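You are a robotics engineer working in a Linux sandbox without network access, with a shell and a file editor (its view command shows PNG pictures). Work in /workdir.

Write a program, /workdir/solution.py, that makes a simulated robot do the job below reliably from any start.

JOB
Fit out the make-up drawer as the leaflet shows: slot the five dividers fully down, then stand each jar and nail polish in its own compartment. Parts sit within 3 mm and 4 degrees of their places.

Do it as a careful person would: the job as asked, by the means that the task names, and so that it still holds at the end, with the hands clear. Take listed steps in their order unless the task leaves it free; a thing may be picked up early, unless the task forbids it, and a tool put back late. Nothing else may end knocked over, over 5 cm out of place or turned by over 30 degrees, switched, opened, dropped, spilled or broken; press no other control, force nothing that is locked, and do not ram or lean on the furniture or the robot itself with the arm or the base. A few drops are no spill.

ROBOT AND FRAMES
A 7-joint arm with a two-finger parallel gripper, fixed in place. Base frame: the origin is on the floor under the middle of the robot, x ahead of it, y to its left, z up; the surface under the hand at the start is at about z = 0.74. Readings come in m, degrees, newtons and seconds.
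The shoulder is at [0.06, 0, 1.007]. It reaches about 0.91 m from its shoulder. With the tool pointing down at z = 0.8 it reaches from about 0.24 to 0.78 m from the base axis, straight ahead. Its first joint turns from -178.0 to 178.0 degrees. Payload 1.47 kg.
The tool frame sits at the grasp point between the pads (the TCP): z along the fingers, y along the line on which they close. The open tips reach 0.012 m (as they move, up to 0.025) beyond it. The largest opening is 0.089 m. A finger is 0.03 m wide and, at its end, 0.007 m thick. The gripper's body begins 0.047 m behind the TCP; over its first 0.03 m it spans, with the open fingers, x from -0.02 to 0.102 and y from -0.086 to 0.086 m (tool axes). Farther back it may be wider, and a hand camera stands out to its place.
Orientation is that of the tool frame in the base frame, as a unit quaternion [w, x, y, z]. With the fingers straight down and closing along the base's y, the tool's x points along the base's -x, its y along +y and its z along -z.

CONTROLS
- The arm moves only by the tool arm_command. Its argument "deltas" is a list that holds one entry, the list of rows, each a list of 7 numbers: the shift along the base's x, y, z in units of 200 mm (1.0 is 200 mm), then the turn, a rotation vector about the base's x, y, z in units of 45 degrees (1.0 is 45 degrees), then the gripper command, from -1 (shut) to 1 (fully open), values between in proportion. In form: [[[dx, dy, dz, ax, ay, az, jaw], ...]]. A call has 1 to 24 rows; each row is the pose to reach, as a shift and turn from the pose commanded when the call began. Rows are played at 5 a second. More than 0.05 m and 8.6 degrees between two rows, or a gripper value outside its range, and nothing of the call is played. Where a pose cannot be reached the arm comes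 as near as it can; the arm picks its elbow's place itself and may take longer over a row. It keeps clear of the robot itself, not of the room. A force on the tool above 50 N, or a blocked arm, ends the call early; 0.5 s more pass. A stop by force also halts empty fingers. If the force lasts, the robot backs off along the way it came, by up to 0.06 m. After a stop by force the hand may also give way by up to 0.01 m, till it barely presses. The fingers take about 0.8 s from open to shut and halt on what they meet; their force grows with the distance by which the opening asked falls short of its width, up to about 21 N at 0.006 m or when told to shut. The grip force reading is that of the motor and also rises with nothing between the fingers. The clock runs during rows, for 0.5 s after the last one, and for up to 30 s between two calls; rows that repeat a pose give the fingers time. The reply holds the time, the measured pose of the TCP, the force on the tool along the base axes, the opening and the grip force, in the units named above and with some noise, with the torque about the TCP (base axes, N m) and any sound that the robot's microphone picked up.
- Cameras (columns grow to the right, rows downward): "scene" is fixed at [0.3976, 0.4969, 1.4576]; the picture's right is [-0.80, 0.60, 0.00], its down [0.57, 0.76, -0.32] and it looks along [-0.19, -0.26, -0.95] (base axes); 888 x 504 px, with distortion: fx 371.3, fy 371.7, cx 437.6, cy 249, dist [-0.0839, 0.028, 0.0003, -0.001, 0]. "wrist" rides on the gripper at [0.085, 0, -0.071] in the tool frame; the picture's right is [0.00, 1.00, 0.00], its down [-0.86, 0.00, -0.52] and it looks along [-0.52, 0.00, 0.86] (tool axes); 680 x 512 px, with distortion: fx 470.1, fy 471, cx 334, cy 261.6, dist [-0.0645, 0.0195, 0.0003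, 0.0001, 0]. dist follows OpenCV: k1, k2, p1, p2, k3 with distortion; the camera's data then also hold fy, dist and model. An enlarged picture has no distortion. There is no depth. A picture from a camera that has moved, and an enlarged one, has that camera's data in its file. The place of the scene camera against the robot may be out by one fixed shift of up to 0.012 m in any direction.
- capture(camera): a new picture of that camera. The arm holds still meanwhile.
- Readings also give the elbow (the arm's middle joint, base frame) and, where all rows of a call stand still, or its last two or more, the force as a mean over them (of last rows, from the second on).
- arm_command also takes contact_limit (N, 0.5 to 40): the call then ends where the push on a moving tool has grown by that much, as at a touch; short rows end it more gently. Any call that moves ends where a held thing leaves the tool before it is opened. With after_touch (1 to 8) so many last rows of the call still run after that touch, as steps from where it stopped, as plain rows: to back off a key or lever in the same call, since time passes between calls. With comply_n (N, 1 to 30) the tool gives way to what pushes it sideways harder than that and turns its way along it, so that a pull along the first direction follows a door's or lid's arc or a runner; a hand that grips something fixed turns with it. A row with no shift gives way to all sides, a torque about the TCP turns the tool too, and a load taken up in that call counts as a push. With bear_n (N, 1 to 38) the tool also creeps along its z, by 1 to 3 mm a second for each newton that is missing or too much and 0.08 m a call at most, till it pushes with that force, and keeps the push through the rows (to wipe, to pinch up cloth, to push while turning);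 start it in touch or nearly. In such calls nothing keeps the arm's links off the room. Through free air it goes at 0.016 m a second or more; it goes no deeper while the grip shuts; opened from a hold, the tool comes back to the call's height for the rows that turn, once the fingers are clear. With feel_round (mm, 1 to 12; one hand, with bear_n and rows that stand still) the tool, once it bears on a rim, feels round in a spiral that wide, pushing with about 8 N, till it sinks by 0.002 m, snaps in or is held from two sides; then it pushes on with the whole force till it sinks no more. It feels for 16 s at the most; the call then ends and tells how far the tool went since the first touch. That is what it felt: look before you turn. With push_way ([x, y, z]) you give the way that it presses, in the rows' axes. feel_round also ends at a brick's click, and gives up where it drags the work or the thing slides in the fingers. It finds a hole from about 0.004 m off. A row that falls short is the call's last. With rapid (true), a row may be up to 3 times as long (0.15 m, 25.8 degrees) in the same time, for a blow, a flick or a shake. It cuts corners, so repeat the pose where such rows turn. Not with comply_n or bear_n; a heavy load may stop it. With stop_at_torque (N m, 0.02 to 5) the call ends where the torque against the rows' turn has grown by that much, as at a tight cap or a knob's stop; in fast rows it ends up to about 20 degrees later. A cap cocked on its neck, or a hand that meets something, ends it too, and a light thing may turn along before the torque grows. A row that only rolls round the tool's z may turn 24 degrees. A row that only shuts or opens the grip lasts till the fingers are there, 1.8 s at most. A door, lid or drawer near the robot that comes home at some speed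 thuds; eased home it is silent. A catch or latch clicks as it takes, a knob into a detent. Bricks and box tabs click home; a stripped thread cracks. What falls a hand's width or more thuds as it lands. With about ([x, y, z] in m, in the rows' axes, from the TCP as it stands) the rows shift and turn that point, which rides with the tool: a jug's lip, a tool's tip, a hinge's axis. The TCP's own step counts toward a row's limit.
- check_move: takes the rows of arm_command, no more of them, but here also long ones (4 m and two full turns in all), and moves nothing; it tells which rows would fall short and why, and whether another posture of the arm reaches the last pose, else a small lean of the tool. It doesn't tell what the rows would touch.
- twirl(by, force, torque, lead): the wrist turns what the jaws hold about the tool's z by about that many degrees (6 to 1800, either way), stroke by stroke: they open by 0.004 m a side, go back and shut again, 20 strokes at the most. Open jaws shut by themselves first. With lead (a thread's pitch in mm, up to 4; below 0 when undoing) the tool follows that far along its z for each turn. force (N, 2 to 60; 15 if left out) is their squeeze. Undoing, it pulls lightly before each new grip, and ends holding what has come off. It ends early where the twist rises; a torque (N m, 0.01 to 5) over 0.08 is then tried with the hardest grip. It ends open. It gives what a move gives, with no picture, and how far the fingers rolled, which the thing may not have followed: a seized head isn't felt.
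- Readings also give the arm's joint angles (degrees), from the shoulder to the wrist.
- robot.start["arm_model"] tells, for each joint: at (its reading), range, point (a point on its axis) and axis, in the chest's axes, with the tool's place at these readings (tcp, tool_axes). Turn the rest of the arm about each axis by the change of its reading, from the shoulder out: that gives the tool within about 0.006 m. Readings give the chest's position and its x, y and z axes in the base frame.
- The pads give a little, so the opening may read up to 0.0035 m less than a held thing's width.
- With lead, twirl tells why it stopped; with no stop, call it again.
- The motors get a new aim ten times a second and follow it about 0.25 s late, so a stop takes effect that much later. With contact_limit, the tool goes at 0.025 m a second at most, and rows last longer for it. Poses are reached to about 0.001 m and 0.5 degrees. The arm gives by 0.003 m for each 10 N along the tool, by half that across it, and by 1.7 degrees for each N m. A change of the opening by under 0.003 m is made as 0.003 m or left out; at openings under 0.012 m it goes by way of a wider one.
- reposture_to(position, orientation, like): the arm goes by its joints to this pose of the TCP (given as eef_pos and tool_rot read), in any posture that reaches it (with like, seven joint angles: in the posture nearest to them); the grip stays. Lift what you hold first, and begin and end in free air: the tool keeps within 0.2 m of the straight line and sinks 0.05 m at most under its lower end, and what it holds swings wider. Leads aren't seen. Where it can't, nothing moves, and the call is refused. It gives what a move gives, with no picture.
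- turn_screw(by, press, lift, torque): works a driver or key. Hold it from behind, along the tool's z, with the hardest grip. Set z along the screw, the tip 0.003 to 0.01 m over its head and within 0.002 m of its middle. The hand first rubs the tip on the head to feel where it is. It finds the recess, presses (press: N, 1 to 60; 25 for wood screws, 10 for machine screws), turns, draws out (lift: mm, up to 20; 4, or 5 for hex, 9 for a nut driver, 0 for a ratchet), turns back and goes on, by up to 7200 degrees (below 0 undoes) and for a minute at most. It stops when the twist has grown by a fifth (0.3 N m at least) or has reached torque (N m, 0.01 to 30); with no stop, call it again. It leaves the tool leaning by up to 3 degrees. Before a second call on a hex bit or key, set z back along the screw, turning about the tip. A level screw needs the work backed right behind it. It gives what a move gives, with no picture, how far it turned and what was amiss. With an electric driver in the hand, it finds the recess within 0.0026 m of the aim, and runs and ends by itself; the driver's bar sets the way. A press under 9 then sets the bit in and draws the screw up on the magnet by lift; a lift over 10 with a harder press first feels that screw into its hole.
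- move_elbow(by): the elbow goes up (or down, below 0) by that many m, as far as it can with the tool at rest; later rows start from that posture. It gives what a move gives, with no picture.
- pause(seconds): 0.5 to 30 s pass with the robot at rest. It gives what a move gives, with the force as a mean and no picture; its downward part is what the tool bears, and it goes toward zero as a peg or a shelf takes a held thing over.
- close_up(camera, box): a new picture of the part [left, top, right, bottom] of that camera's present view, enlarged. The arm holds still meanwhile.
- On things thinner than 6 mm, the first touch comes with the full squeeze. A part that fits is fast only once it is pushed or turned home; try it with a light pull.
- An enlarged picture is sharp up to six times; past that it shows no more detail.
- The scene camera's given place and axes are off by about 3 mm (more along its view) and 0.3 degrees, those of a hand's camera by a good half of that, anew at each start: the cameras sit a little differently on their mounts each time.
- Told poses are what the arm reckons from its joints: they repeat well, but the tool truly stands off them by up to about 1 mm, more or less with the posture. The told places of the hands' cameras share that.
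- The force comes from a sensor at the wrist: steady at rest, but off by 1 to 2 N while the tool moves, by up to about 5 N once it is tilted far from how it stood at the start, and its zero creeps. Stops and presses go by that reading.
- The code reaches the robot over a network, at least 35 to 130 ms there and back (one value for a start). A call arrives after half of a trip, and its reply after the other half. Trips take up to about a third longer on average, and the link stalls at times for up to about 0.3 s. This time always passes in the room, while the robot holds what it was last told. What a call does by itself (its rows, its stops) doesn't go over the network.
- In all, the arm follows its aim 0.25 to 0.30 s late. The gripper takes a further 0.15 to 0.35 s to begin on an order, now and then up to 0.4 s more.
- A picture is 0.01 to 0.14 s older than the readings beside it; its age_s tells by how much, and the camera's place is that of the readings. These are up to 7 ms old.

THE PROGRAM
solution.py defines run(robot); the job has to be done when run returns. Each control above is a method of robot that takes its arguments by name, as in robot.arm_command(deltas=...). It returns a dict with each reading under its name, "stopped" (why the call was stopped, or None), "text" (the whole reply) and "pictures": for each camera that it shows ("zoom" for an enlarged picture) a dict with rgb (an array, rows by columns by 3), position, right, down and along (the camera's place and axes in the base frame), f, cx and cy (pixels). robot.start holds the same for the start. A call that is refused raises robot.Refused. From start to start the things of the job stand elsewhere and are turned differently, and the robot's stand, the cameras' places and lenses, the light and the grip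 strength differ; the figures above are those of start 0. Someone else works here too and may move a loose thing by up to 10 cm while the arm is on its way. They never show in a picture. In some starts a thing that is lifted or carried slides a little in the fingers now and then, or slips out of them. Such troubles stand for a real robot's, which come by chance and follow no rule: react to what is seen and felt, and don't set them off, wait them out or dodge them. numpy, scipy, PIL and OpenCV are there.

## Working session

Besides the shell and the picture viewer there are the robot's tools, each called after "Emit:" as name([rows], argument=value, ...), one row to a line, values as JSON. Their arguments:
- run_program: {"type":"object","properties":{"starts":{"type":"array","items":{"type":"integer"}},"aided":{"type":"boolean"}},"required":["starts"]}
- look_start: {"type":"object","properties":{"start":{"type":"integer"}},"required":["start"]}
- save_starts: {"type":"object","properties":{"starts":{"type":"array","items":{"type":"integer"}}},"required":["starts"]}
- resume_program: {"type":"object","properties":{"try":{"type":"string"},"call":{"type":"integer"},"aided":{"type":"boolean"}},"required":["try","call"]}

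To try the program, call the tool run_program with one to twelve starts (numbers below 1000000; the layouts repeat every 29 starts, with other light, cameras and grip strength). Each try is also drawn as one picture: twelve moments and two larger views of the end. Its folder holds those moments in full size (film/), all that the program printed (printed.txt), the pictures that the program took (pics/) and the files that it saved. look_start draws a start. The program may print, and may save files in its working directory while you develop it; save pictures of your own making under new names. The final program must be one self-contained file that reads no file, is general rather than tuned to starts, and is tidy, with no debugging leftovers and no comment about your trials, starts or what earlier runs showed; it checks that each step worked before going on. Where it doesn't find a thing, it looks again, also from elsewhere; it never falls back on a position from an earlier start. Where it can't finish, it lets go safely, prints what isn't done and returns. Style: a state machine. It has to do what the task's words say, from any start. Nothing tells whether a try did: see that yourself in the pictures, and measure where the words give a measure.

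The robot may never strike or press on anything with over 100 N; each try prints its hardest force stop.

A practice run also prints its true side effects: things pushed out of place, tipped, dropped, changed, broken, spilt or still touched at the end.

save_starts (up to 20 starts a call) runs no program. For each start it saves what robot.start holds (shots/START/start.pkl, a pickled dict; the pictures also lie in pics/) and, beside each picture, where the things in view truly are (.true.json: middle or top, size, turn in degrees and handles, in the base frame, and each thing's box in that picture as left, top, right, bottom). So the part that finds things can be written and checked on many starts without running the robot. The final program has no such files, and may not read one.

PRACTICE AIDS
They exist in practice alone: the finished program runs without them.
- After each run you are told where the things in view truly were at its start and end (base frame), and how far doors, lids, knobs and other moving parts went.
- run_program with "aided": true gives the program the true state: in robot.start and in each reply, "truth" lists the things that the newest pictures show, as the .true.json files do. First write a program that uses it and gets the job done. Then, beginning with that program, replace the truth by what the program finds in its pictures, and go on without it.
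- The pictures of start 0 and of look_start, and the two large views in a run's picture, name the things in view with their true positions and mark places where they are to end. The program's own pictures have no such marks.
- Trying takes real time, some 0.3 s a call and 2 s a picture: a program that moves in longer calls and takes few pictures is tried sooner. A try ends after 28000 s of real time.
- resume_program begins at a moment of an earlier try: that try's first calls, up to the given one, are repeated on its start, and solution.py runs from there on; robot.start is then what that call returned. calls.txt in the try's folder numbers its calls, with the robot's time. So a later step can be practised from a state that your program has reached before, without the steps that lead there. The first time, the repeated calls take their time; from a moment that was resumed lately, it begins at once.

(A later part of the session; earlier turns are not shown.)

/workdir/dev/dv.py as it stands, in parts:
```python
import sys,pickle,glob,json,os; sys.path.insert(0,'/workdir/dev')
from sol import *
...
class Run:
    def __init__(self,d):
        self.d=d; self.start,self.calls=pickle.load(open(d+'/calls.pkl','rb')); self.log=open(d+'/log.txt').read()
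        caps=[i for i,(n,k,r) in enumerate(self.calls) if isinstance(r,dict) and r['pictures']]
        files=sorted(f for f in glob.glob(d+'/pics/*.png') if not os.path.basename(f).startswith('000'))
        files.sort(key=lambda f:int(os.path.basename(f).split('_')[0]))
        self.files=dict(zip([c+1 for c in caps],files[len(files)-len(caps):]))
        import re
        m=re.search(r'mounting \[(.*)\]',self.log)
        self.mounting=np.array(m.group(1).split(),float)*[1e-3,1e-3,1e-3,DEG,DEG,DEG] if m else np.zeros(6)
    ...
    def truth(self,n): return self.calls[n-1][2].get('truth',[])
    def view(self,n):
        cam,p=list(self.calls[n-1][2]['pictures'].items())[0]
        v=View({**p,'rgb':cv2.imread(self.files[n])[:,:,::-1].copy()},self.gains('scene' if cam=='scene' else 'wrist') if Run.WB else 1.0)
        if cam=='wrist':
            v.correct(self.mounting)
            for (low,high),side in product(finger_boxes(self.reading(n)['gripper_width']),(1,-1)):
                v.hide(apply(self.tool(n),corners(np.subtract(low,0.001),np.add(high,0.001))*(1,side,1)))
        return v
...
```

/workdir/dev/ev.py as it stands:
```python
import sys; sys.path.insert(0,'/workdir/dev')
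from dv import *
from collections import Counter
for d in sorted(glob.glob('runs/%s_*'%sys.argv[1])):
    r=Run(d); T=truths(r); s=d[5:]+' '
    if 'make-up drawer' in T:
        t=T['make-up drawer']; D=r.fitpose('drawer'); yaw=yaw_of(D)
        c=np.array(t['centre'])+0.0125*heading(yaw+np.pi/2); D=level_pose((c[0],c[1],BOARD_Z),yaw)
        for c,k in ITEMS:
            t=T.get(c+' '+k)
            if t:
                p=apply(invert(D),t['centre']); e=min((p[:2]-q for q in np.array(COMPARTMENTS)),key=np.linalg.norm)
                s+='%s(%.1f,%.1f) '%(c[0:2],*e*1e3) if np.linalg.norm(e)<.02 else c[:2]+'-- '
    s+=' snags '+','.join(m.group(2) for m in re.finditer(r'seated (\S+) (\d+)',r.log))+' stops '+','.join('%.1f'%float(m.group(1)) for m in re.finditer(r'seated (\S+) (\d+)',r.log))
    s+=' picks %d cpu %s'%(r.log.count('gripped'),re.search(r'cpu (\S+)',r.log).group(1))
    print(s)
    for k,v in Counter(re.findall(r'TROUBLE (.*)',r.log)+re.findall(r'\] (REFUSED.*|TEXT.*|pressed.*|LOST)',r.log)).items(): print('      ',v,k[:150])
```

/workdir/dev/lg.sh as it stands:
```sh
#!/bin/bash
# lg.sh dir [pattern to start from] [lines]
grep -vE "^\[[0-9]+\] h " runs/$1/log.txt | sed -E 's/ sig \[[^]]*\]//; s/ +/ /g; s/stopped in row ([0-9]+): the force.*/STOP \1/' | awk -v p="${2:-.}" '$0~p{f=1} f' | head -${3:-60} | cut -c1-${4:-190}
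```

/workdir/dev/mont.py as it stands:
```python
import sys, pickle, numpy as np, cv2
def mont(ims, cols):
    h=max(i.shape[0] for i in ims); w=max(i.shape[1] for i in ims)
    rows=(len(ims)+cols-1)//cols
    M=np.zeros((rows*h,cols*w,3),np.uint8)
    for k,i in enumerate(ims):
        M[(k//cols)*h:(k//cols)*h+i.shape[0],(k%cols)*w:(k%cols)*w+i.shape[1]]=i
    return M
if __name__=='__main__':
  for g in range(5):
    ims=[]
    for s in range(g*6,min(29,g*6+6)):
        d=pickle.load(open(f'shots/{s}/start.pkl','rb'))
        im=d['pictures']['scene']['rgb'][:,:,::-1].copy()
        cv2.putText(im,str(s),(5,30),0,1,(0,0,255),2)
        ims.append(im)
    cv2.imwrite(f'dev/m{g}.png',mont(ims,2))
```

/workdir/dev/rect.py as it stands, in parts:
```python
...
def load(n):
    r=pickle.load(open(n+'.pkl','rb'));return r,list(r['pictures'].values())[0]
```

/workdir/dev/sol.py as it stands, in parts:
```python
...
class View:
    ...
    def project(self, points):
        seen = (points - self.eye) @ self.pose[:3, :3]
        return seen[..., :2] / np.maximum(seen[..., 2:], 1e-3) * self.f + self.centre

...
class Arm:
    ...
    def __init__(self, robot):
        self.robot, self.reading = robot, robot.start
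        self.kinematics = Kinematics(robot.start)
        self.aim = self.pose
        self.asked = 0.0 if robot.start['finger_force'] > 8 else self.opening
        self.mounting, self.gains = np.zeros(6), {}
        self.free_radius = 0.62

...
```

```bash
cd /workdir; python3 dev/ev.py 023; dev/lg.sh 023_start331 "== survey_items" 60 230
```

```text
023_start319 pi(-1.4,1.2) ye(-1.1,-0.5) bl(0.2,-0.7) te(-0.9,0.6) pu(-0.3,-1.5) re(-0.5,0.2)  snags 1,0,1,3,0 stops 1.6,-0.2,-0.9,0.4,0.0 picks 17 cpu 42.77
       2 pick_divider stopped in row 4: the held thing left the tool; the commanded pose is now the measured one
       1 carry_item stopped in row 5: the held thing left the tool; the commanded pose is now the measured one
       1 find_item the purple nail polish has moved
       1 pressed [ 0.0167 -0.1833 -0.1833]
023_start322 pi(-0.8,-0.4) ye(-2.1,-0.3) bl(-0.1,0.4) te(-0.6,0.8) pu(-0.7,-0.5) re(0.6,0.8)  snags 1,2,1,7,2 stops -0.2,-0.4,0.0,-0.1,-0.6 picks 19 cpu 45.09
       1 carry_divider stopped in row 4: the held thing left the tool; the commanded pose is now the measured one
       1 carry_item stopped in row 5: the held thing left the tool; the commanded pose is now the measured one
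       1 find_item the yellow jar has moved
       1 REFUSED reposture_to it found no way there; nothing moved
023_start324 pi(-1.2,-0.2) ye(-1.0,-0.4) bl(-0.5,-1.0) te(-1.7,0.0) pu(-1.1,-0.5) re(-0.5,0.2)  snags 1,2,0,1,1 stops 3.1,0.1,-0.1,0.3,1.0 picks 12 cpu 30.85
       1 pressed [-0.2833 -0.3833 -0.2833]
023_start328 pi(-0.6,1.3) ye(-0.4,0.8) bl(1.6,1.9) te(-0.8,-2.3) pu(-0.7,-2.0) re(-0.9,1.1)  snags 0,1,0,1,0 stops 0.1,-0.1,0.2,0.1,0.3 picks 15 cpu 36.32
       1 pick_item the fingers met something
       1 pick_item the teal nail polish has moved
       1 find_item the teal nail polish has moved
023_start331 pi-- ye(-1.2,0.6) bl(-1.3,-0.2) te(-1.2,1.0) pu(-1.6,0.7) re(0.1,-0.8)  snags 4,5,0,1,0 stops -0.1,4.1,4.0,0.4,-0.2 picks 17 cpu 53.82
       1 pick_divider stopped in row 4: the held thing left the tool; the commanded pose is now the measured one
       1 carry_item stopped in row 6: the held thing left the tool; the commanded pose is now the measured one
       1 find_item the pink jar is not where it was
       27 search_item the pink jar is not found
       1 pressed [-0.4833 -0.3833 -0.1833]
       1 pressed [-0.0833 -0.4833 -0.1833]
       1 TEXT heard: thud
023_start337 pi(1.3,0.5) ye(-0.6,0.9) bl(0.7,2.1) te(-0.4,0.6) pu(0.1,-0.1) re(0.2,1.7)  snags 0,1,0,2,0 stops 3.0,0.0,-0.4,2.4,0.3 picks 14 cpu 30.46
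       1 carry_item stopped in row 5: the held thing left the tool; the commanded pose is now the measured one
       1 pressed [-0.2833 -0.0833 -0.1833]
       1 pressed [-0.0833 -0.5833 -0.0833]
023_start339 pi(-0.0,1.5) ye(0.9,-0.1) bl(0.8,0.5) te(0.3,-0.4) pu(-0.2,-0.6) re(0.1,-0.9)  snags 0,0,0,0,0 stops 0.0,0.1,-0.3,0.0,-0.3 picks 15 cpu 39.97
       1 REFUSED reposture_to it found no way there; nothing moved
023_start340 pi(-1.1,1.1) ye(1.2,-1.0) bl(0.3,0.1) te(-0.6,0.1) pu(-0.5,-0.9) re(-0.8,1.5)  snags 0,1,0,0,3 stops -0.5,0.3,0.0,-0.3,-0.5 picks 14 cpu 30.62
023_start342 pi(1.2,-0.2) ye(1.4,1.0) bl(0.5,0.4) te(-0.3,0.6) pu(-0.2,0.9) re(0.9,0.9)  snags 2,3,0,0,2 stops 0.1,-0.1,0.3,-0.3,-0.4 picks 13 cpu 37.18
       1 pick_item the blue jar has moved
       1 find_item the blue jar has moved
       1 REFUSED reposture_to it found no way there; nothing moved
023_start347 pi(-1.6,-0.2) ye(-1.4,-0.5) bl(-0.8,-1.0) te(-1.0,-0.1) pu(-0.9,0.2) re(12.0,-3.9)  snags 0,0,0,0,2 stops 0.4,0.2,0.1,0.0,-0.2 picks 12 cpu 363.6
       1 carry_item stopped in row 8: the held thing left the tool; the commanded pose is now the measured one
       1 find_item the red nail polish has moved
       25 plan_move there is no way to take it
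       3 pick_item the fingers met something
[419] == survey_items pink jar
[425] drawer Fit([360.3 387.9 749.4] yaw -45.88 tilt 0.08 sup 0.71 n 185)
[425] locate pink jar Fit([412.6 33.7 748.2] yaw -1.58 tilt 18.87 sup 1.00 n 114)
[425] locate yellow jar Fit([701.3 195.9 761.1] yaw -43.66 tilt 90.64 sup 1.00 n 60)
[425] locate blue jar Fit([645.8 129.3 731.9] yaw 19.61 tilt 65.06 sup 0.85 n 41)
[425] locate teal nail polish Fit([527.8 211.5 750.2] yaw 0.00 tilt 0.48 sup 0.91 n 155)
[425] locate purple nail polish Fit([464.1 174.4 754. ] yaw 0.00 tilt 2.72 sup 0.86 n 145)
[425] locate red nail polish Fit([632.6 317.3 750.9] yaw 0.00 tilt 0.76 sup 0.97 n 149)
[425] == find_item pink jar
[429] locate pink jar Fit([412.2 31.9 746.7] yaw 45.61 tilt 17.11 sup 1.00 n 120)
[429] == plan_move pink jar
[429] move False P([401.2 20.6 798.2] yaw 45.83 tilt 162.9) P([464.5 68.3 802.9] yaw 15.00 tilt 180.0) 0.071 [ 0. 0. 53.9264] 0 False
[429] == pick_item pink jar
[433] hover Fit([412.6 31.3 747.4] yaw 45.83 tilt 17.12 sup 1.00 n 60)
[433] refined P([412.5 31.5 747.1] yaw 45.83 tilt 17.1)
[437] gripped R([401.9 19.9 798.9] F[1.2, 1.3, 0.0] T[-0.2, 0.16, -0.02] w48.6 ff21.4 )
[438] == carry_item pink jar
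[439] STOP arm_command stopped in row 6: the held thing left the tool; the commanded pose is now the measured one
[439] TEXT heard: thud
[439] TROUBLE carry_item stopped in row 6: the held thing left the tool; the commanded pose is now the measured one
[439] == recover pink jar
[445] == find_item pink jar
[450] locate pink jar Fit([411.9 31.5 744.5] yaw 30.08 tilt 17.24 sup 0.00 n 0)
[452] locate pink jar Fit([411.9 31.5 744.5] yaw 30.08 tilt 17.24 sup 0.00 n 0)
[452] TROUBLE find_item the pink jar is not where it was
[452] == recover pink jar
[452] == find_item yellow jar
[462] locate yellow jar Fit([700.5 194.9 763.6] yaw 138.11 tilt 88.06 sup 0.95 n 114)
[462] == plan_move yellow jar
[462] move False P([725.4 168.1 777.5] yaw 144.43 tilt 151.9) P([459.2 61.2 787. ] yaw 53.36 tilt 156.0) 0.071 [12.9949 3.482 36.8841] 66 False
[462] == pick_item yellow jar
[469] hover Fit([700.4 194.6 764.5] yaw -51.17 tilt 90.00 sup 0.78 n 47)
[469] refined P([700.7 195.1 764.5] yaw -56.22 tilt 90.0)
[473] gripped R([726.2 167. 777.5] F[1.1, 0.8, -0.9] T[-0.08, 0.15, 0.09] w48.6 ff21.4 )
[474] == carry_item yellow jar
[480] == set_item yellow jar
[483] set P([481.5 91.1 774.2] yaw -107.81 tilt 90.4) [0.2402 0.3924 0.6845] R([459.5 61.4 787.4] F[1.1, 1.3, 0.1] T[-0.25, 0.16, -0.01] w48.6 ff20.7 STOP 8
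[485] == find_item yellow jar
[491] locate yellow jar Fit([483.5 89.5 774.9] yaw -126.84 tilt 91.39 sup 0.93 n 111)
[491] == plan_move yellow jar
[491] move False P([454.1 50.7 782.2] yaw 52.99 tilt 126.0) P([456.1 70.5 797.4] yaw 165.00 tilt 144.0) 0.071 [ 8.656 0. 48.4402] 36 False
[491] == pick_item yellow jar
[495] hover Fit([481.8 88.8 773.5] yaw -125.39 tilt 90.00 sup 1.00 n 60)
[495] refined P([482.3 89.7 773.5] yaw 51.50 tilt 90.0)
[499] gripped R([453.6 50.1 782.7] F[3.4, 3.5, 0.7] T[-0.41, 0.25, 0.07] w48.3 ff20.7 )
[500] == carry_item yellow jar
[505] == set_item yellow jar
[508] set P([463.9 68.4 750.5] yaw 0.03 tilt 0.1) [-0.5854 0.099 1.469 ] R([455.5 70.6 798.9] F[1.4, 2.5, 1.7] T[-0.27, 0.32, -0.26] w48.0 ff21.3 STOP 7
[510] == find_item yellow jar
[516] locate yellow jar Fit([464.1 69. 749.1] yaw 0.00 tilt 0.96 sup 0.98 n 118)
[516] == plan_move yellow jar
[516] move True P([453.7 66. 814.7] yaw 15.00 tilt 180.0) P([462.8 362.3 820.7] yaw -0.88 tilt 180.0) 0.071 [-10.6252 -2.847 65.7264] 0 False
[516] == pick_item yellow jar
[520] hover Fit([464.4 68.5 749. ] yaw -0.00 tilt 0.00 sup 0.92 n 40)
[520] refined P([464.4 68.7 749. ] yaw -0.00 tilt 0.0)
[524] gripped R([454. 65.7 814.8] F[-0.1, 0.4, 0.1] T[-0.04, -0.01, 0.0] w48.6 ff20.7 )
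[525] == carry_item yellow jar
[528] drawer Fit([361.8 385.9 749.6] yaw -45.90 tilt 0.12 sup 0.89 n 134)
[530] == set_item yellow jar
[533] set P([475.5 360.4 755.2] yaw -46.26 tilt 0.3) [0.2396 0.3337 0.2185] R([464.2 360.8 820.9] F[0.3, 0.6, -0.2] T[-0.04, 0.03, -0.02] w48.6 ff21.1 STOP 9
```

```bash
cd /workdir; dev/lg.sh 023_start347 "== find_item red" 75 230
```

```text
[512] == find_item red nail polish
[520] locate red nail polish Fit([429.7 396.1 750.7] yaw -0.00 tilt 0.79 sup 0.83 n 142)
[520] == plan_move red nail polish
[520] move True P([429. 395.7 811.1] yaw 45.00 tilt 180.0) P([132.8 521.2 817. ] yaw 43.85 tilt 180.0) 0.0382 [ 0. 0. 61.9949] 0 False
[520] == pick_item red nail polish
[525] hover Fit([429.2 395.1 749.1] yaw -0.00 tilt 0.00 sup 0.85 n 38)
[525] refined P([429.2 395.4 749.2] yaw -0.00 tilt 0.0)
[529] gripped R([429. 395.5 811.4] F[0.3, -0.3, 0.2] T[-0.01, -0.03, 0.03] w17.2 ff28.4 )
[530] == carry_item red nail polish
[532] STOP arm_command stopped in row 8: the held thing left the tool; the commanded pose is now the measured one
[532] TROUBLE carry_item stopped in row 8: the held thing left the tool; the commanded pose is now the measured one
[532] == recover red nail polish
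[533] == find_item red nail polish
[541] locate red nail polish Fit([321.1 413.9 776.9] yaw 83.21 tilt 93.25 sup 0.59 n 53)
[544] locate red nail polish Fit([313.5 433. 780.4] yaw 169.09 tilt 87.95 sup 0.58 n 70)
[544] TROUBLE find_item the red nail polish has moved
[544] == recover red nail polish
[544] == find_item red nail polish
[548] locate red nail polish Fit([320. 413.5 775.1] yaw -127.88 tilt 88.11 sup 0.62 n 40)
[550] locate red nail polish Fit([319.8 414.6 776.6] yaw -128.52 tilt 88.68 sup 0.58 n 70)
[550] == plan_move red nail polish
[550] TROUBLE plan_move there is no way to take it
[550] == recover red nail polish
[550] == find_item red nail polish
[554] locate red nail polish Fit([312.1 428.1 767. ] yaw 145.05 tilt 71.69 sup 0.61 n 57)
[556] locate red nail polish Fit([333. 435.2 770.5] yaw 51.16 tilt 58.75 sup 0.65 n 136)
[556] == plan_move red nail polish
[556] TROUBLE plan_move there is no way to take it
[556] == recover red nail polish
[556] == find_item red nail polish
[560] locate red nail polish Fit([320. 413.8 781.8] yaw 52.56 tilt 102.13 sup 0.54 n 49)
[562] locate red nail polish Fit([331. 435.1 767.3] yaw 51.96 tilt 55.30 sup 0.62 n 147)
[562] == plan_move red nail polish
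[562] TROUBLE plan_move there is no way to take it
[562] == recover red nail polish
[562] == find_item red nail polish
[566] locate red nail polish Fit([320.8 413.8 775.5] yaw -127.15 tilt 87.01 sup 0.61 n 40)
[568] locate red nail polish Fit([332.2 435. 770.4] yaw 51.16 tilt 56.75 sup 0.60 n 114)
[568] == plan_move red nail polish
[568] TROUBLE plan_move there is no way to take it
[568] == recover red nail polish
[568] == find_item red nail polish
[572] locate red nail polish Fit([333. 435.7 771.4] yaw 58.58 tilt 59.52 sup 0.63 n 83)
[574] locate red nail polish Fit([332.9 435.3 771.1] yaw 58.18 tilt 58.82 sup 0.64 n 137)
[574] == plan_move red nail polish
[574] TROUBLE plan_move there is no way to take it
[574] == recover red nail polish
[574] == find_item red nail polish
[578] locate red nail polish Fit([316.8 432.6 783.7] yaw -35.92 tilt 93.41 sup 0.53 n 50)
[580] locate red nail polish Fit([330.8 435.1 767.7] yaw 52.83 tilt 55.51 sup 0.59 n 139)
[580] == plan_move red nail polish
[580] TROUBLE plan_move there is no way to take it
[580] == recover red nail polish
[580] == find_item red nail polish
[584] locate red nail polish Fit([329.4 436.5 766.8] yaw 62.36 tilt 54.11 sup 0.62 n 69)
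[586] locate red nail polish Fit([332.3 434.9 770.7] yaw 51.12 tilt 57.28 sup 0.63 n 119)
[586] == plan_move red nail polish
[586] TROUBLE plan_move there is no way to take it
[586] == recover red nail polish
[586] == find_item red nail polish
[590] locate red nail polish Fit([333.1 435.1 770.9] yaw 58.43 tilt 59.30 sup 0.66 n 87)
[592] locate red nail polish Fit([332.9 435. 770.7] yaw 51.02 tilt 58.66 sup 0.67 n 143)
[592] == plan_move red nail polish
[592] TROUBLE plan_move there is no way to take it
[592] == recover red nail polish
[592] == find_item red nail polish
[596] locate red nail polish Fit([319.4 413.7 780.6] yaw 51.87 tilt 100.55 sup 0.52 n 48)
[598] locate red nail polish Fit([333.4 435.2 771.9] yaw 50.59 tilt 59.72 sup 0.55 n 123)
[598] == plan_move red nail polish
[598] move False P([305.1 409.9 813.3] yaw 56.88 tilt 138.3) P([413.4 246. 786.9] yaw 78.83 tilt 180.0) 0.0212 [17.3161 9.9974 52.5 ] 90 False
[598] == pick_item red nail polish
[602] hover Fit([331.6 436.9 771.6] yaw 57.07 tilt 59.77 sup 0.48 n 23)
[602] refined P([333.3 435.2 772. ] yaw 57.07 tilt 59.7)
[606] TROUBLE pick_item the fingers met something
[606] == recover red nail polish
```

```bash
cd /workdir; cat > /tmp/q4.py <<'E'
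import sys; sys.path.insert(0,'/workdir/dev')
from dv import *
for d in sorted(glob.glob('runs/0*')):
    if d[5:8] in ('018','019','020') or not os.path.exists(d+'/calls.pkl') or not os.path.exists(d+'/log.txt'): continue
    st,calls=pickle.load(open(d+'/calls.pkl','rb')); log=open(d+'/log.txt').read()
    last=None
    for i,(n,kw,r) in enumerate(calls):
        if not isinstance(r,dict) or 'eef_pos' not in r: continue
        if r['finger_force']>15 and r['gripper_width']>0.002:
            last=last or r
        if r['stopped'] and 'left the tool' in r['stopped'] and last:
            part=[m.group(2) for m in re.finditer(r'\[(\d+)\] == \w+ (.*)',log) if int(m.group(1))<=i+1][-1]
            p=np.array(r['eef_pos'])-last['eef_pos']
            aft=[re.sub(r' sig.*| +',' ',m.group(2))[:90] for m in re.finditer(r'\[(\d+)\] ((?:locate|stray).*)',log) if int(m.group(1))>i+1][:1]
            print(d[5:],part,'from',(np.array(last['eef_pos'][:2])*1e3).round(),'up %.0f aside %.0f'%(p[2]*1e3,np.hypot(*p[:2])*1e3),'thud' if 'thud' in r['text'] else '',aft)
        if r['finger_force']<15 or r['gripper_width']<0.002: last=None
E
python3 /tmp/q4.py; ls runs/023_start347/pics | sed -n 95,125p | tr '\n' ' '
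```

```text
015_start119 pink jar from [504. 170.] up 87 aside 440  ['locate pink jar Fit([278.7 549.6 756.2] yaw -0.18 tilt 6.33 sup 0.69 n 59 ']
015_start150 red nail polish from [451. 509.] up 70 aside 0  ['locate red nail polish Fit([439.4 541.8 764.5] yaw 44.08 tilt 72.85 sup 0.44 n 53 ']
016_start174 short divider from [ 76. 641.] up 60 aside 1  []
016_start186 yellow jar from [457.  50.] up 149 aside 0  ['locate yellow jar Fit([440.9 77.7 773.7] yaw 138.50 tilt 90.03 sup 0.99 n 119 ']
016_start202 yellow jar from [428. 260.] up 96 aside 0  ['locate yellow jar Fit([467.7 137.7 795.8] yaw -0.01 tilt 176.68 sup 0.82 n 99 ']
021_start297 yellow jar from [387. -33.] up 67 aside 0  ['locate yellow jar Fit([399.1 -34.4 748.1] yaw -45.12 tilt 0.45 sup 0.95 n 114 ']
021_start304 yellow jar from [296. 235.] up 96 aside 270  ['locate yellow jar Fit([303.2 242.3 745.9] yaw 0.03 tilt 0.00 sup 0.00 n 0 ']
022_start315 pink jar from [447. 296.] up 20 aside 0  ['locate pink jar Fit([455.5 304.7 748.8] yaw -89.97 tilt 0.76 sup 0.97 n 117 ']
023_start319 short divider from [ 77. 641.] up 60 aside 0  ['stray Fit([ 76.4 640.3 769.1] yaw -136.70 tilt 0.18 sup 0.99 n 125 ']
023_start319 short divider from [ 77. 640.] up 60 aside 1  ['stray Fit([ 80. 634.4 780.1] yaw 41.97 tilt 18.97 sup 0.96 n 204 ']
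023_start319 purple nail polish from [578. 482.] up 124 aside 119  ['locate purple nail polish Fit([550.7 417.1 758.1] yaw -135.27 tilt 89.37 sup 0.79 n 111 ']
023_start322 long divider from [ 52. 654.] up 96 aside 1  ['stray Fit([ 50.4 653.1 770.2] yaw -135.16 tilt 0.17 sup 0.90 n 171 ']
023_start322 yellow jar from [466. 190.] up 96 aside 90  ['locate yellow jar Fit([483.4 205.6 772.2] yaw -79.08 tilt 90.52 sup 0.83 n 100 ']
023_start331 long divider from [143. 579.] up 61 aside 1  ['stray Fit([153.4 568.7 770.9] yaw 44.09 tilt 64.79 sup 0.94 n 206 ']
023_start331 pink jar from [402.  20.] up 93 aside 1 thud ['locate pink jar Fit([411.9 31.5 744.5] yaw 30.08 tilt 17.24 sup 0.00 n 0 ']
023_start337 pink jar from [621. 275.] up 72 aside 1  ['locate pink jar Fit([626. 289.8 748.6] yaw -105.20 tilt 0.45 sup 1.00 n 120 ']
023_start347 red nail polish from [429. 396.] up 96 aside 168  ['locate red nail polish Fit([321.1 413.9 776.9] yaw 83.21 tilt 93.25 sup 0.59 n 53 ']
486_wrist.json 486_wrist.png 490_wrist.json 490_wrist.png 494_wrist.json 494_wrist.png 499_wrist.json 499_wrist.png 508_wrist.json 508_wrist.png 520_wrist.json 520_wrist.png 525_wrist.json 525_wrist.png 532_wrist.json 532_wrist.png 536_wrist.json 536_wrist.png 541_wrist.json 541_wrist.png 550_wrist.json 550_wrist.png 563_wrist.json 563_wrist.png 567_wrist.json 567_wrist.png 571_wrist.json 571_wrist.png 576_wrist.json 576_wrist.png 589_wrist.json 
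```

View /workdir/runs/023_start347/film.png

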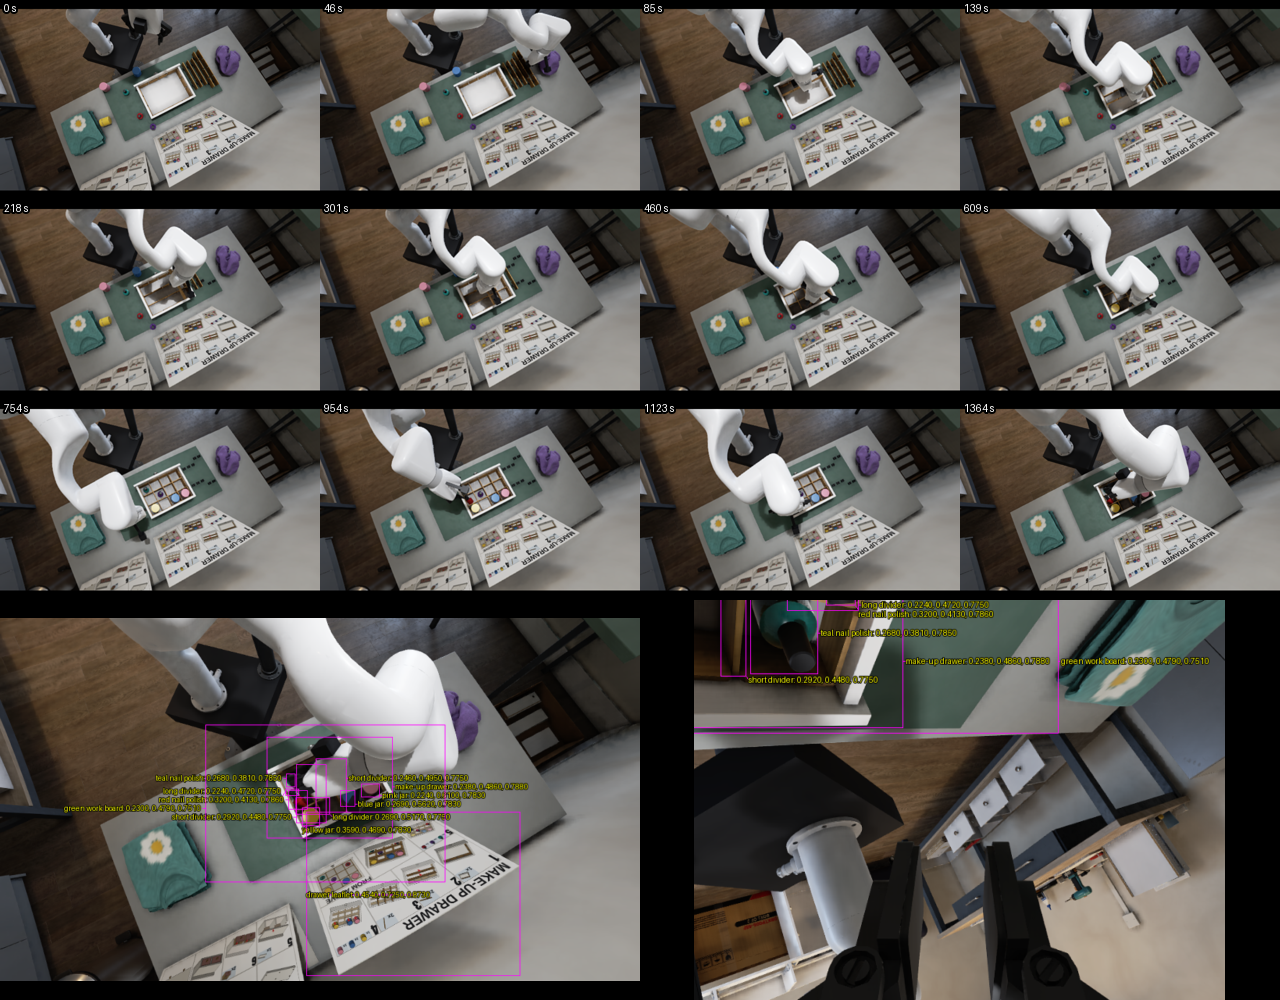

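```bash
cd /workdir; cat dev/mont.py; cat dev/src/p3_find.py; cat > /tmp/q5.py <<'E'
import sys; sys.path.insert(0,'/workdir/dev')
from dv import *
r=Run('runs/023_start347')
ns=[n for n in r.files if 532<n<=565]
print(ns)
ims=[]
for n in ns[:9]:
    v=r.view(n); c=v.project(np.array([0.32,0.413,0.786])).astype(int)
    im=cv2.copyMakeBorder(v.rgb[:,:,::-1].astype(np.uint8),200,200,200,200,0)[c[1]+200-100:c[1]+300,c[0]+100:c[0]+300]
    ims.append(cv2.resize(im,None,fx=2,fy=2))
cv2.imwrite('/tmp/m.png',np.vstack([np.hstack(ims[i:i+3]) for i in (0,3,6)]))
print([t for t in r.truth(ns[3]) if 'red' in t['name']])
E
python3 /tmp/q5.py
```

```text
import sys, pickle, numpy as np, cv2
def mont(ims, cols):
    h=max(i.shape[0] for i in ims); w=max(i.shape[1] for i in ims)
    rows=(len(ims)+cols-1)//cols
    M=np.zeros((rows*h,cols*w,3),np.uint8)
    for k,i in enumerate(ims):
        M[(k//cols)*h:(k//cols)*h+i.shape[0],(k%cols)*w:(k%cols)*w+i.shape[1]]=i
    return M
if __name__=='__main__':
  for g in range(5):
    ims=[]
    for s in range(g*6,min(29,g*6+6)):
        d=pickle.load(open(f'shots/{s}/start.pkl','rb'))
        im=d['pictures']['scene']['rgb'][:,:,::-1].copy()
        cv2.putText(im,str(s),(5,30),0,1,(0,0,255),2)
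        ims.append(im)
    cv2.imwrite(f'dev/m{g}.png',mont(ims,2))


# ---------------------------------------------------------------- finding jars and nail polishes

FREE = (0.03, 0.03, 0.03, 40 * DEG, 40 * DEG, 0.1 * DEG)
STANDING = (0.02, 0.02, 0.00005, 0.02 * DEG, 0.02 * DEG, 0.02 * DEG)
LYING = (0.00005, 0.005, 0.005, 8 * DEG, 0.02 * DEG, 0.02 * DEG)


def blob_rays(view, item):
    """Rays to the patches of the item's colour that are about as large as it is."""
    mask = ((view.likeness(item.colour) > 0.5) & (view.hidden == 0)).astype(np.uint8)
    mask = cv2.morphologyEx(mask, cv2.MORPH_OPEN, np.ones((3, 3), np.uint8))
    _, _, stats, centres = cv2.connectedComponentsWithStats(mask)
    _, height, radius = item.cylinders[0]
    rays = []
    for area, centre in sorted(zip(stats[1:, 4], centres[1:]), key=lambda blob: -blob[0])[:12]:
        scale = np.linalg.norm(view.on_level(centre, BOARD_Z + height / 2) - view.eye) / view.f
        if 0.25 < area * scale ** 2 / (2 * radius * height) < 3:
            rays.append(view.rays(centre))
    return rays


def item_seeds(views, item):
    """Points where the middle of the item may be: where rays cross, or meet its height."""
    lines = [(view.eye, ray) for view in views for ray in blob_rays(view, item)]
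    crossings = []
    for (a, way_a), (b, way_b) in combinations(lines, 2):
        if np.linalg.norm(a - b) > 0.05 and way_a @ way_b < 0.985:
            s, t = np.linalg.lstsq(np.column_stack([way_a, -way_b]), b - a, rcond=None)[0]
            p, q = a + s * way_a, b + t * way_b
            if np.linalg.norm(p - q) < 0.018 and TABLE_Z < p[2] < TABLE_Z + 0.13:
                crossings.append((np.linalg.norm(p - q), (p + q) / 2))
    z = BOARD_Z + item.cylinders[0][1] / 2
    points = [point for _, point in sorted(crossings, key=lambda c: c[0])]
    points += [eye + ray * (z - eye[2]) / ray[2] for eye, ray in lines if ray[2] < -0.2]
    seeds = []
    for point in points:
        if all(np.linalg.norm(point - seed) > 0.025 for seed in seeds):
            seeds.append(point)
    return seeds


def groove_contrast(views, pose):
    """How much a jar stands out along the line where the groove under its lid should be."""
    contrasts = [0.0]
    for view in views:
        eye = apply(invert(pose), view.eye)
        arc = [0.0245 * heading(np.arctan2(eye[1], eye[0]) + angle) for angle in np.linspace(-0.8, 0.8, 17)]
        heights = GROOVE_Z + np.linspace(-0.005, 0.005, 21)
        pixels = view.project(apply(pose, np.add(arc, UP * heights[:, None, None])))
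        seen = view.shows(pixels).all(0)
        if np.hypot(*eye[:2]) > 0.35 * abs(eye[2]) and seen.sum() > 5:
            shade = np.log(view.sample(view.rgb, pixels)[:, seen] + 12)
            before, after = shade[4:-4] - shade[:-8], shade[4:-4] - shade[8:]
            line = np.where(before * after > 0, np.minimum(abs(before), abs(after)), 0).max(2)
            contrasts.append(np.median(line, axis=1).max())
    return max(contrasts)


def locate_item(views, item, others, wanted):
    """Fit the item to the views in every likely posture, at places that are wanted; return the best fit."""
    half = item.cylinders[0][1] / 2
    turns = 4 if item.kind == 'jar' else 8
    postures = [np.eye(3)] + [axes_from(UP, heading(k * np.pi / 4)) for k in range(turns)]
    seeds = [seed for seed in item_seeds(views, item) if wanted(seed)]
    guesses = [] if item.pose is None else [item.pose]
    guesses += [make_pose(seed - axes[:, 2] * half, axes) for axes in postures for seed in seeds[:5]]
    best = Fit(item.pose)
    for guess in guesses:
        fit = fit_thing(views, item.at(guess), FREE, others, reaches=(14, 8, 4, 3))
        if fit.count > 25 and fit.support > best.support and TABLE_Z < item.at(fit.pose).middle[2] < TABLE_Z + 0.13:
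            best = fit
        if best.support > 0.85:
            break
    if best.support and item.kind == 'jar':
        flipped = best.pose @ make_pose(2 * half * UP, turn((np.pi, 0, 0)))
        evidence = groove_contrast(views, flipped) - groove_contrast(views, best.pose)
        if evidence + 0.02 * (flipped[2, 2] - best.pose[2, 2]) > 0:
            best = replace(best, pose=flipped)
    return best


def grounded(item, grounds):
    """The item's pose, stood or laid exactly on the ground if it nearly is; else its x points upward."""
    middle, axis, tilt = item.middle, item.pose[:3, 2], tilt_of(item.pose)
    _, length, radius = item.cylinders[0]
    height = cast(middle, -UP[None], grounds, OTHER)[1][0]
    if tilt < 8 * DEG and abs(height - length / 2) < 0.006:
        return make_pose(middle - UP * height)
    if abs(tilt - np.pi / 2) < 9 * DEG and abs(height - radius) < 0.005:
        middle, axis = middle + UP * (radius - height), unit(axis * (1, 1, 0))
    return make_pose(middle - axis * length / 2, axes_from(UP, axis))


def refit_item(views, item, others):
    """Fit an item that may have slid a little, but has kept its posture."""
    if tilt_of(item.pose) > 2 * DEG:
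        return fit_thing(views, item, LYING, others)
    outline = fit_thing(views, item, STANDING, others, (14, 8, 4, 2.5))
    rim = fit_thing(views, item.at(outline.pose), STANDING, others, (5, 3, 2.5), rim_marks)
    return replace(rim, support=(outline.support + rim.support) / 2) if outline.support > 0.15 else outline


# ---------------------------------------------------------------- finding a divider that has fallen

ANYWHERE = np.array([0.2, 0.2, 0.2, 2.0, 2.0, 2.0])
NEARBY = (0.004, 0.003, 0.003, 5 * DEG, 1.5 * DEG, 1.5 * DEG)


class Traces:
    """What a view shows of a stray divider: wood where the known things have none."""
    STEP = 3

    def __init__(self, view, things, board):
        grid = np.stack(np.meshgrid(*(np.arange(0, size, self.STEP) for size in view.size)), -1)
        rays = view.rays(grid)
        material, depth = (values.reshape(grid.shape[:2])
                           for values in cast(view.eye, rays.reshape(-1, 3), things, WHITE))
        beside = abs(apply(invert(board.pose), view.eye + rays * depth[..., None])[..., 1]) > BOARD_HALF[1] + 0.02
        known = cv2.dilate((np.isin(material, (WOOD, OTHER)) | beside).astype(np.uint8), np.ones((3, 3)))
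        wood = view.likeness(WOOD) > 0.5
        strays = grid[(wood & (view.hidden == 0))[::self.STEP, ::self.STEP] & (known == 0)]
        self.view, self.depth = view, cv2.erode(depth.astype(np.float32), np.ones((3, 3)))
        self.strays = np.random.default_rng(0).permutation(strays)[:max(len(strays) // 12, 40)]
        self.from_wood = cv2.distanceTransform((~wood & (view.hidden == 0)).astype(np.uint8), cv2.DIST_L2, 5)

    def misses(self, pose, half):
        """How many pixels the strays lie outside a plate, and the plate's visible points from any wood."""
        view, h = self.view, DIVIDER_HEIGHT / 2
        ends = view.project(apply(pose, [(-half, 0, -h), (half, 0, -h), (half, 0, h), (-half, 0, h)]))
        sides, offsets = np.roll(ends, -1, 0) - ends, self.strays[:, None] - ends
        share = np.clip((offsets * sides).sum(2) / ((sides * sides).sum(1) + 1e-6), 0, 1)
        apart = np.linalg.norm(offsets - share[..., None] * sides, axis=2).min(1)
        left = sides[:, 0] * offsets[..., 1] > sides[:, 1] * offsets[..., 0]
        outside = np.where(left.all(1) | ~left.any(1), 0, np.maximum(apart - 2.5, 0))
        points = apply(pose, face_points(half))
        pixels = view.project(points)
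        visible = view.sample(self.depth, pixels / self.STEP) > np.linalg.norm(points - view.eye, axis=1) - 0.004
        return np.concatenate([outside, view.sample(self.from_wood, pixels) * visible])


@lru_cache(maxsize=None)
def face_points(half):
    return np.array(list(product(np.linspace(-half, half, 12) * 0.99, (0,), (-0.0195, -0.007, 0.007, 0.0195))))


def trace_line(traces):
    """The middle of the traces and the direction along them, roughly; None if there are hardly any."""
    points = np.vstack([t.view.on_level(t.strays, BOARD_Z + 0.03) for t in traces])
    if len(points) < 20:
        return None
    pairs = np.random.default_rng(0).choice(points, (200, 2))
    bands = [(abs(local[:, 0]) < 0.14) & (abs(local[:, 1]) < 0.025) for local in (
        apply(invert(level_pose((a + b) / 2, np.arctan2(b[1] - a[1], b[0] - a[0]))), points) for a, b in pairs)]
    points = points[max(bands, key=np.sum)]
    x, y, _ = np.linalg.svd(points - points.mean(0), full_matrices=False)[2][0]
    return level_pose(points.mean(0), np.arctan2(y, x))


def notch_contrast(views, divider, pose):
    """How much a divider stands out along the lines where its notches should be."""
    way, slots = NOTCHES[divider]
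    points = np.array(list(product(slots, np.linspace(-0.008, 0.008, 33), (0,), np.linspace(0.007, 0.016, 4) * way)))
    points = apply(pose, np.column_stack([points[:, 0] + points[:, 1], points[:, 2:]])).reshape(-1, 4, 3)
    contrasts = []
    for view in views:
        pixels = view.project(points)
        shade = np.log(view.sample(view.rgb, pixels) + 12).reshape(len(slots), 33, 4, 3)
        before, after = shade[:, 10:-10] - shade[:, :-20], shade[:, 10:-10] - shade[:, 20:]
        line = np.where(before * after > 0, np.minimum(abs(before), abs(after)), 0).max(3)
        facing = abs(unit(view.eye - pose[:3, 3]) @ pose[:3, 1])
        contrasts.append(facing * np.median(line, axis=2).max(1).mean())
    return np.mean(contrasts)


def locate_divider(traces, kind, others):
    """Fit a divider to its traces in any posture, then to its edges; its notches tell which way up it is."""
    line, half, views = trace_line(traces), DIVIDER_LENGTH[kind] / 2, [t.view for t in traces]
    if line is None:
        return Fit(None)
    found = []
    for roll, shift in product(np.arange(0, 180, 45) * DEG, (-0.03, 0.03)):
        pose = nudge(line, (shift, 0, 0, roll, 0, 0))

        def misses(change):
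            return np.concatenate([t.misses(nudge(pose, change), half) for t in traces])
        for scale in (12, 2):
            pose = nudge(pose, solve(misses, np.full(6, 1e-3), ANYWHERE, scale)[0])
        found.append((np.log1p(misses(np.zeros(6)) ** 2 / 4).sum(), pose))
    fits = []
    for cost, pose in sorted(found, key=lambda f: f[0])[:4]:
        pose = max(pose, pose @ UPSIDE_DOWN, key=lambda p: notch_contrast(views, kind, p) + 0.02 * p[2, 2])
        fit = fit_thing(views, Body(divider_boxes(kind), pose), NEARBY, others, (7, 4, 2.5, 2))
        fits.append((fit.count * fit.support - cost / 2, fit))
    note('found', *[(round(c), round(k)) for (c, _), (k, _) in zip(sorted(found, key=lambda f: f[0]), fits)])
    return max(fits, key=lambda f: f[0])[1]


# ---------------------------------------------------------------- the leaflet

# The card's frame: in the middle of its foot, x to the right, y up along its face.
CARD = make_pose((0, 0, 0), turn((60 * DEG, 0, 0)))
CARD_HALF, CARD_HEIGHT = 0.213, 0.306
RULES_ACROSS = [((-0.2, y), (0.2, y)) for y in (0.010, 0.1416, 0.2735)]
RULES_UPWARD = [((x, 0.010), (x, 0.2735)) for x in (-0.2026, -0.1018, 0.2026)] + [
    ((0.0, 0.1416), (0.0, 0.2735)), ((0.1018, 0.1416), (0.1018, 0.2735)), ((0.0508, 0.010), (0.0508, 0.1416))]
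PLAN_MIDDLE, PLAN_SCALE = np.array([0.1265, 0.0717]), 0.429


def on_card(pose, points):
    points = np.asarray(points)
    return apply(pose @ CARD, np.concatenate([points, np.zeros_like(points[..., :1])], -1))


def seek_leaflet(view, guess):
    """Find the leaflet by the rules between its panels, in a view that has it upright."""
    light = -view.darkness
    ridges = [ramp(np.minimum(np.roll(light, 3, axis), np.roll(light, -3, axis)) - light, 0.015, 0.02)
              for axis in (0, 1)]
    lines = [np.vstack([np.linspace(a, b, 24) for a, b in rules]) for rules in (RULES_ACROSS, RULES_UPWARD)]
    pose, score = guess, 0.0
    for reach, yaw_reach, step, width in ((0.11, 14 * DEG, 0.004, 5), (0.008, 2 * DEG, 0.001, 2)):
        images = [cv2.dilate(cv2.blur(ridge, shape[::-1]), np.ones((width, width), np.uint8))
                  for ridge, shape in zip(ridges, ((1, 5), (5, 1)))]
        pose, score = search_level(view, pose, lambda p: [(i, on_card(p, x)) for i, x in zip(images, lines)],
                                   reach, np.linspace(-yaw_reach, yaw_reach, 21), step)
    return pose, score


def plan_corners(pose):
    return on_card(pose, PLAN_MIDDLE + corners((-0.08, -0.07), (0.08, 0.07)))


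def read_plan(view, pose):
    """The compartment that the leaflet's view from above gives to each colour, if all are legible."""
    disc = ring_points(tuple((0, radius) for radius in (0.003, 0.005, 0.007, 0.009)), 16)[:, :2]
    pixels = view.project(on_card(pose, PLAN_MIDDLE + PLAN_SCALE * np.array(COMPARTMENTS)[:, None] + disc))
    shares = np.array([view.sample(view.likeness(colour), pixels).mean(1) for colour, _ in ITEMS])
    rows, cells = linear_sum_assignment(-shares)
    note('plan shares', list(shares[rows, cells].round(2).tolist()), cells.tolist())
    if shares[rows, cells].min() < 0.15 or shares[rows, cells].mean() < 0.5:
        return None
    return {colour: COMPARTMENTS[cell] for (colour, _), cell in zip(ITEMS, cells)}
[537, 541, 544, 546, 548, 550, 552, 554, 556, 558, 560, 562, 564]
[{'name': 'red nail polish', 'centre': [0.32, 0.413, 0.786], 'size': [0.036, 0.036, 0.061], 'yaw': -60.0, 'tilt': 55, 'foot_top_z': [0.747, 0.824]}]
```

View /tmp/m.png

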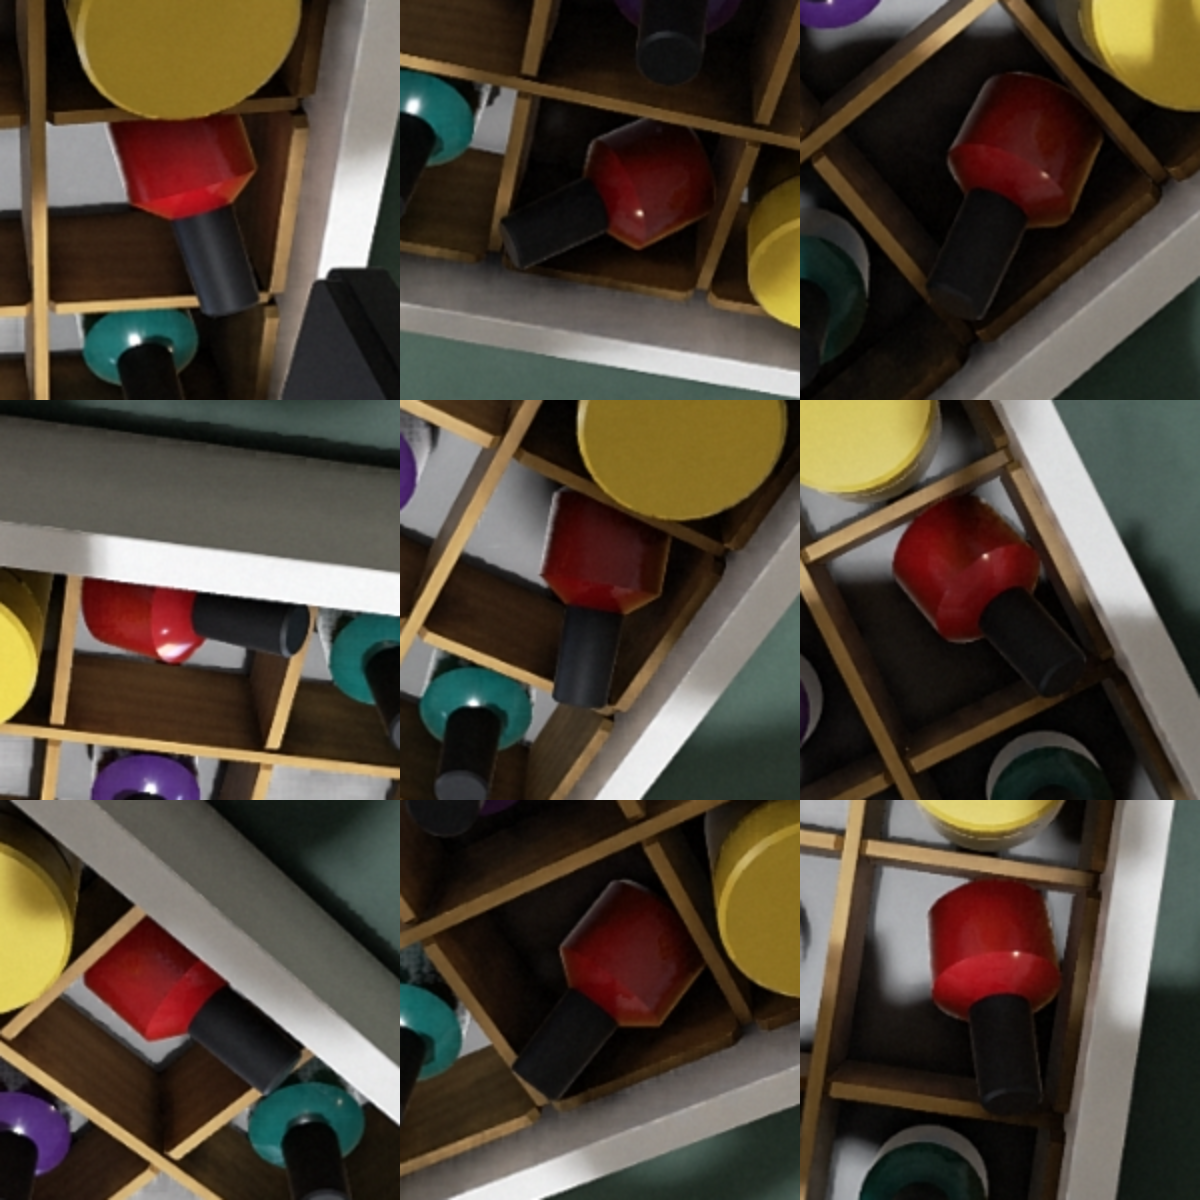

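```bash
cd /workdir; cat > /tmp/q6.py <<'E'
import sys,glob,re,os
for d in sorted(glob.glob('runs/02[123]*')+glob.glob('runs/01[56]*')):
    if not os.path.exists(d+'/log.txt'): continue
    out=[]; part=''
    for l in open(d+'/log.txt'):
        m=re.match(r'\[\d+\] == \w+ (.*)',l)
        if m: part=''.join(w[0] for w in m.group(1).split())[-2:]
        m=re.search(r'seated (\S+)',l)
        if m: out.append('%s:%.0f'%(part,float(m.group(1))))
        m=re.search(r'\] set P.*\) \[([^\]]*)\] R',l)
        if m: out.append('%s:%.0f'%(part,float(m.group(1).split()[2])))
        if 'TROUBLE' in l and 'left the tool' in l: out.append(part+':OUT')
    s=' '.join(o if not re.search(r':-?[01]$',o) else '.' for o in out)
    print(d[5:],s)
E
python3 /tmp/q6.py
```

```text
015_start116 . ld:5 . . . . . . .
015_start119 ld:3 ld:4 . . sd:3 pj:OUT . . . . . np:17
015_start125 . . . . . .
015_start128 . . . . . . . . . . . . . . . .
015_start134 . . . . . . . . .
015_start139 . . . . . . . . . .
015_start144 . . . . . . yj:4 . . . . .
015_start150 ld:3 . . sd:17 . . . bj:3 . . . np:OUT
016_start174 ld:2 ld:3 . . sd:OUT
016_start177 . . . . . . . . . . . . . . np:2 . .
016_start183 . . . . . . . . . . . . pj:2 .
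016_start186 ld:4 . . . . . pj:4 . yj:OUT . . . np:6 . . .
016_start192 . .
016_start194 . . . . . . . . . . . . . . . .
016_start197 . . . . . . . . . . . . np:-4 . .
016_start202 . . . . . . . . yj:OUT . . . . yj:4 . .
021_start291 . . . . . . . . . . .
021_start292 . . . . . . . . . . . . np:18
021_start294 . . . . . . . . . . .
021_start296 . . . . . . . . . . . . .
021_start297 ld:2 ld:15 . . . . . yj:OUT . . . . np:2
021_start298 . ld:7 . . . pj:7 . . . . . . . .
021_start300 . . . . . . . . . . np:3 . .
021_start301 . . . . . . . . . . . .
021_start303 . . . . . . . . . . .
021_start304 ld:8 . sd:5 sd:4 . . yj:OUT . . . np:6 .
021_start305 . . . . . . . . . . . .
021_start306 ld:6 . . . . . . . . . . . . .
022_start307 . . . . . . . . . . . .
022_start309 ld:6 . sd:10 . . pj:5 . . . . .
022_start311 ld:2
022_start312 . . . . . pj:2 . . . . . .
022_start314 . . . . . . . . . . . .
022_start315 . ld:15 . . . pj:OUT . . . . . .
022_start316 . . . . . . . . . . . .
022_start317 . . . . . . . . . . . .
023_start319 ld:2 . . . sd:OUT sd:OUT . . . . . np:OUT np:2 np:2 . .
023_start322 ld:OUT . . . . . . . . yj:OUT . . . . np:-2 . . . .
023_start324 ld:3 . . . . . . . . . . .
023_start328 . . . . . . . . yj:2 . bj:3 . . . .
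023_start331 . ld:OUT ld:4 sd:4 . . pj:OUT . . . . . . . .
023_start337 ld:3 . . sd:2 . pj:OUT . . bj:5 . . np:2 . .
023_start339 . . . . . . . . . . . . . . .
023_start340 . . . . . . . . . . . . . .
023_start342 . . . . . . . . . . . . .
023_start347 . . . . . . . . . . . np:OUT
```

```bash
cd /workdir; cat dev/xdrop.py dev/x5.py; cat dev/lr.sh; head -40 dev/x3.py
```

```text
# ======== practice only: let go of a divider at a random moment
_play = Arm.play
_DROP = {'job': None, 'left': None, 'seen': set(), 'rng': None}


def _drop_play(self, path, **options):
    job = _DROP['job']
    if job and job.hold is not None and job.part in job.dividers:
        k = job.dividers.index(job.part)
        if k in _DROP['which'] and k not in _DROP['seen']:
            rng = _DROP['rng']
            if _DROP['left'] is None:
                _DROP['left'] = int(rng.integers(4, 13) if rng.random() < 0.55 else rng.integers(13, 34))
            if _DROP['left'] < len(path):
                n = _DROP['left']
                _DROP['left'] = None
                _DROP['seen'].add(k)
                part = path[max(0, n - 19):n + 3]
                if n > 19:
                    _play(self, path[:n - 19])
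                rows = [[*((p[:3, 3] - self.aim[:3, 3]) / 0.2), *(turn_vector(p[:3, :3] @ self.aim[:3, :3].T) / (45 * DEG)),
                         -1.0 if i < min(n, 19) - 1 else -0.72] for i, p in enumerate(part)]
                self.reading = self.robot.arm_command(deltas=[np.array(rows).tolist()])
                self.aim = self.pose
                self.asked = 0.012
                note('DROPPED', k, self.pose)
                return 'let go: the held thing left the tool'
            _DROP['left'] -= len(path)
    return _play(self, path, **options)


Arm.play = _drop_play
_init = Job.__init__


def _drop_init(self, robot):
    _init(self, robot)
    _DROP['job'] = self
    _DROP['rng'] = rng = np.random.default_rng(int(robot.start['pictures']['scene']['rgb'].astype(np.int64).sum()))
    _DROP['which'] = WHICH(rng)


Job.__init__ = _drop_init
WHICH = lambda rng: {0, 1, 2, 3, 4}
Job.survey_items = lambda self: self.withdraw
Job.report = lambda self: print('dividers done', [d.done for d in self.dividers], len(self.troubles))
#!/bin/bash
# lr.sh dir: the rescue-related lines
grep -E "DROPPED|stray|TROUBLE|rescue|laid|gripped|seated|pressed|STOP|REFUSED|Error|shove" runs/$1/log.txt | grep -v "let go" | sed -E 's/ sig \[[^]]*\]//; s/ +/ /g; s/ T\[[^]]*\]//; s/\.[0-9]+ tilt/ tilt/g; s/([0-9]{2})\.[0-9]*/\1/g' | tail -n +${3:-1} | head -${2:-40} | cut -c1-${4:-230}


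# data collection: several views of each placed item
def _check(self):
    part = self.part
    view = self.look(self.in_drawer(*part.place[:2, 3] * 0.6, 0.04), 0.24, self.back, 31 * DEG)
    self.track_drawer(view)
    self.misplacement(part, view)
    note('CHECKVIEW', part.name)
    part.done = True
    part.model.pose = self.drawer.pose @ part.place
    return self.choose


def _inspect(self):
    for dist, side, lean in ((0.3, 0, 31), (0.3, 90, 31), (0.3, 0, 10), (0.3, 90, 10), (0.3, -90, 10)):
        view = self.look(self.in_drawer(0, 0, 0.04), dist, self.back + side * DEG, lean * DEG)
        self.track_drawer(view)
        note('ALLVIEW')
    self.inspected = True
    return self.choose


Job.check_item, Job.inspect = _check, _inspect
```

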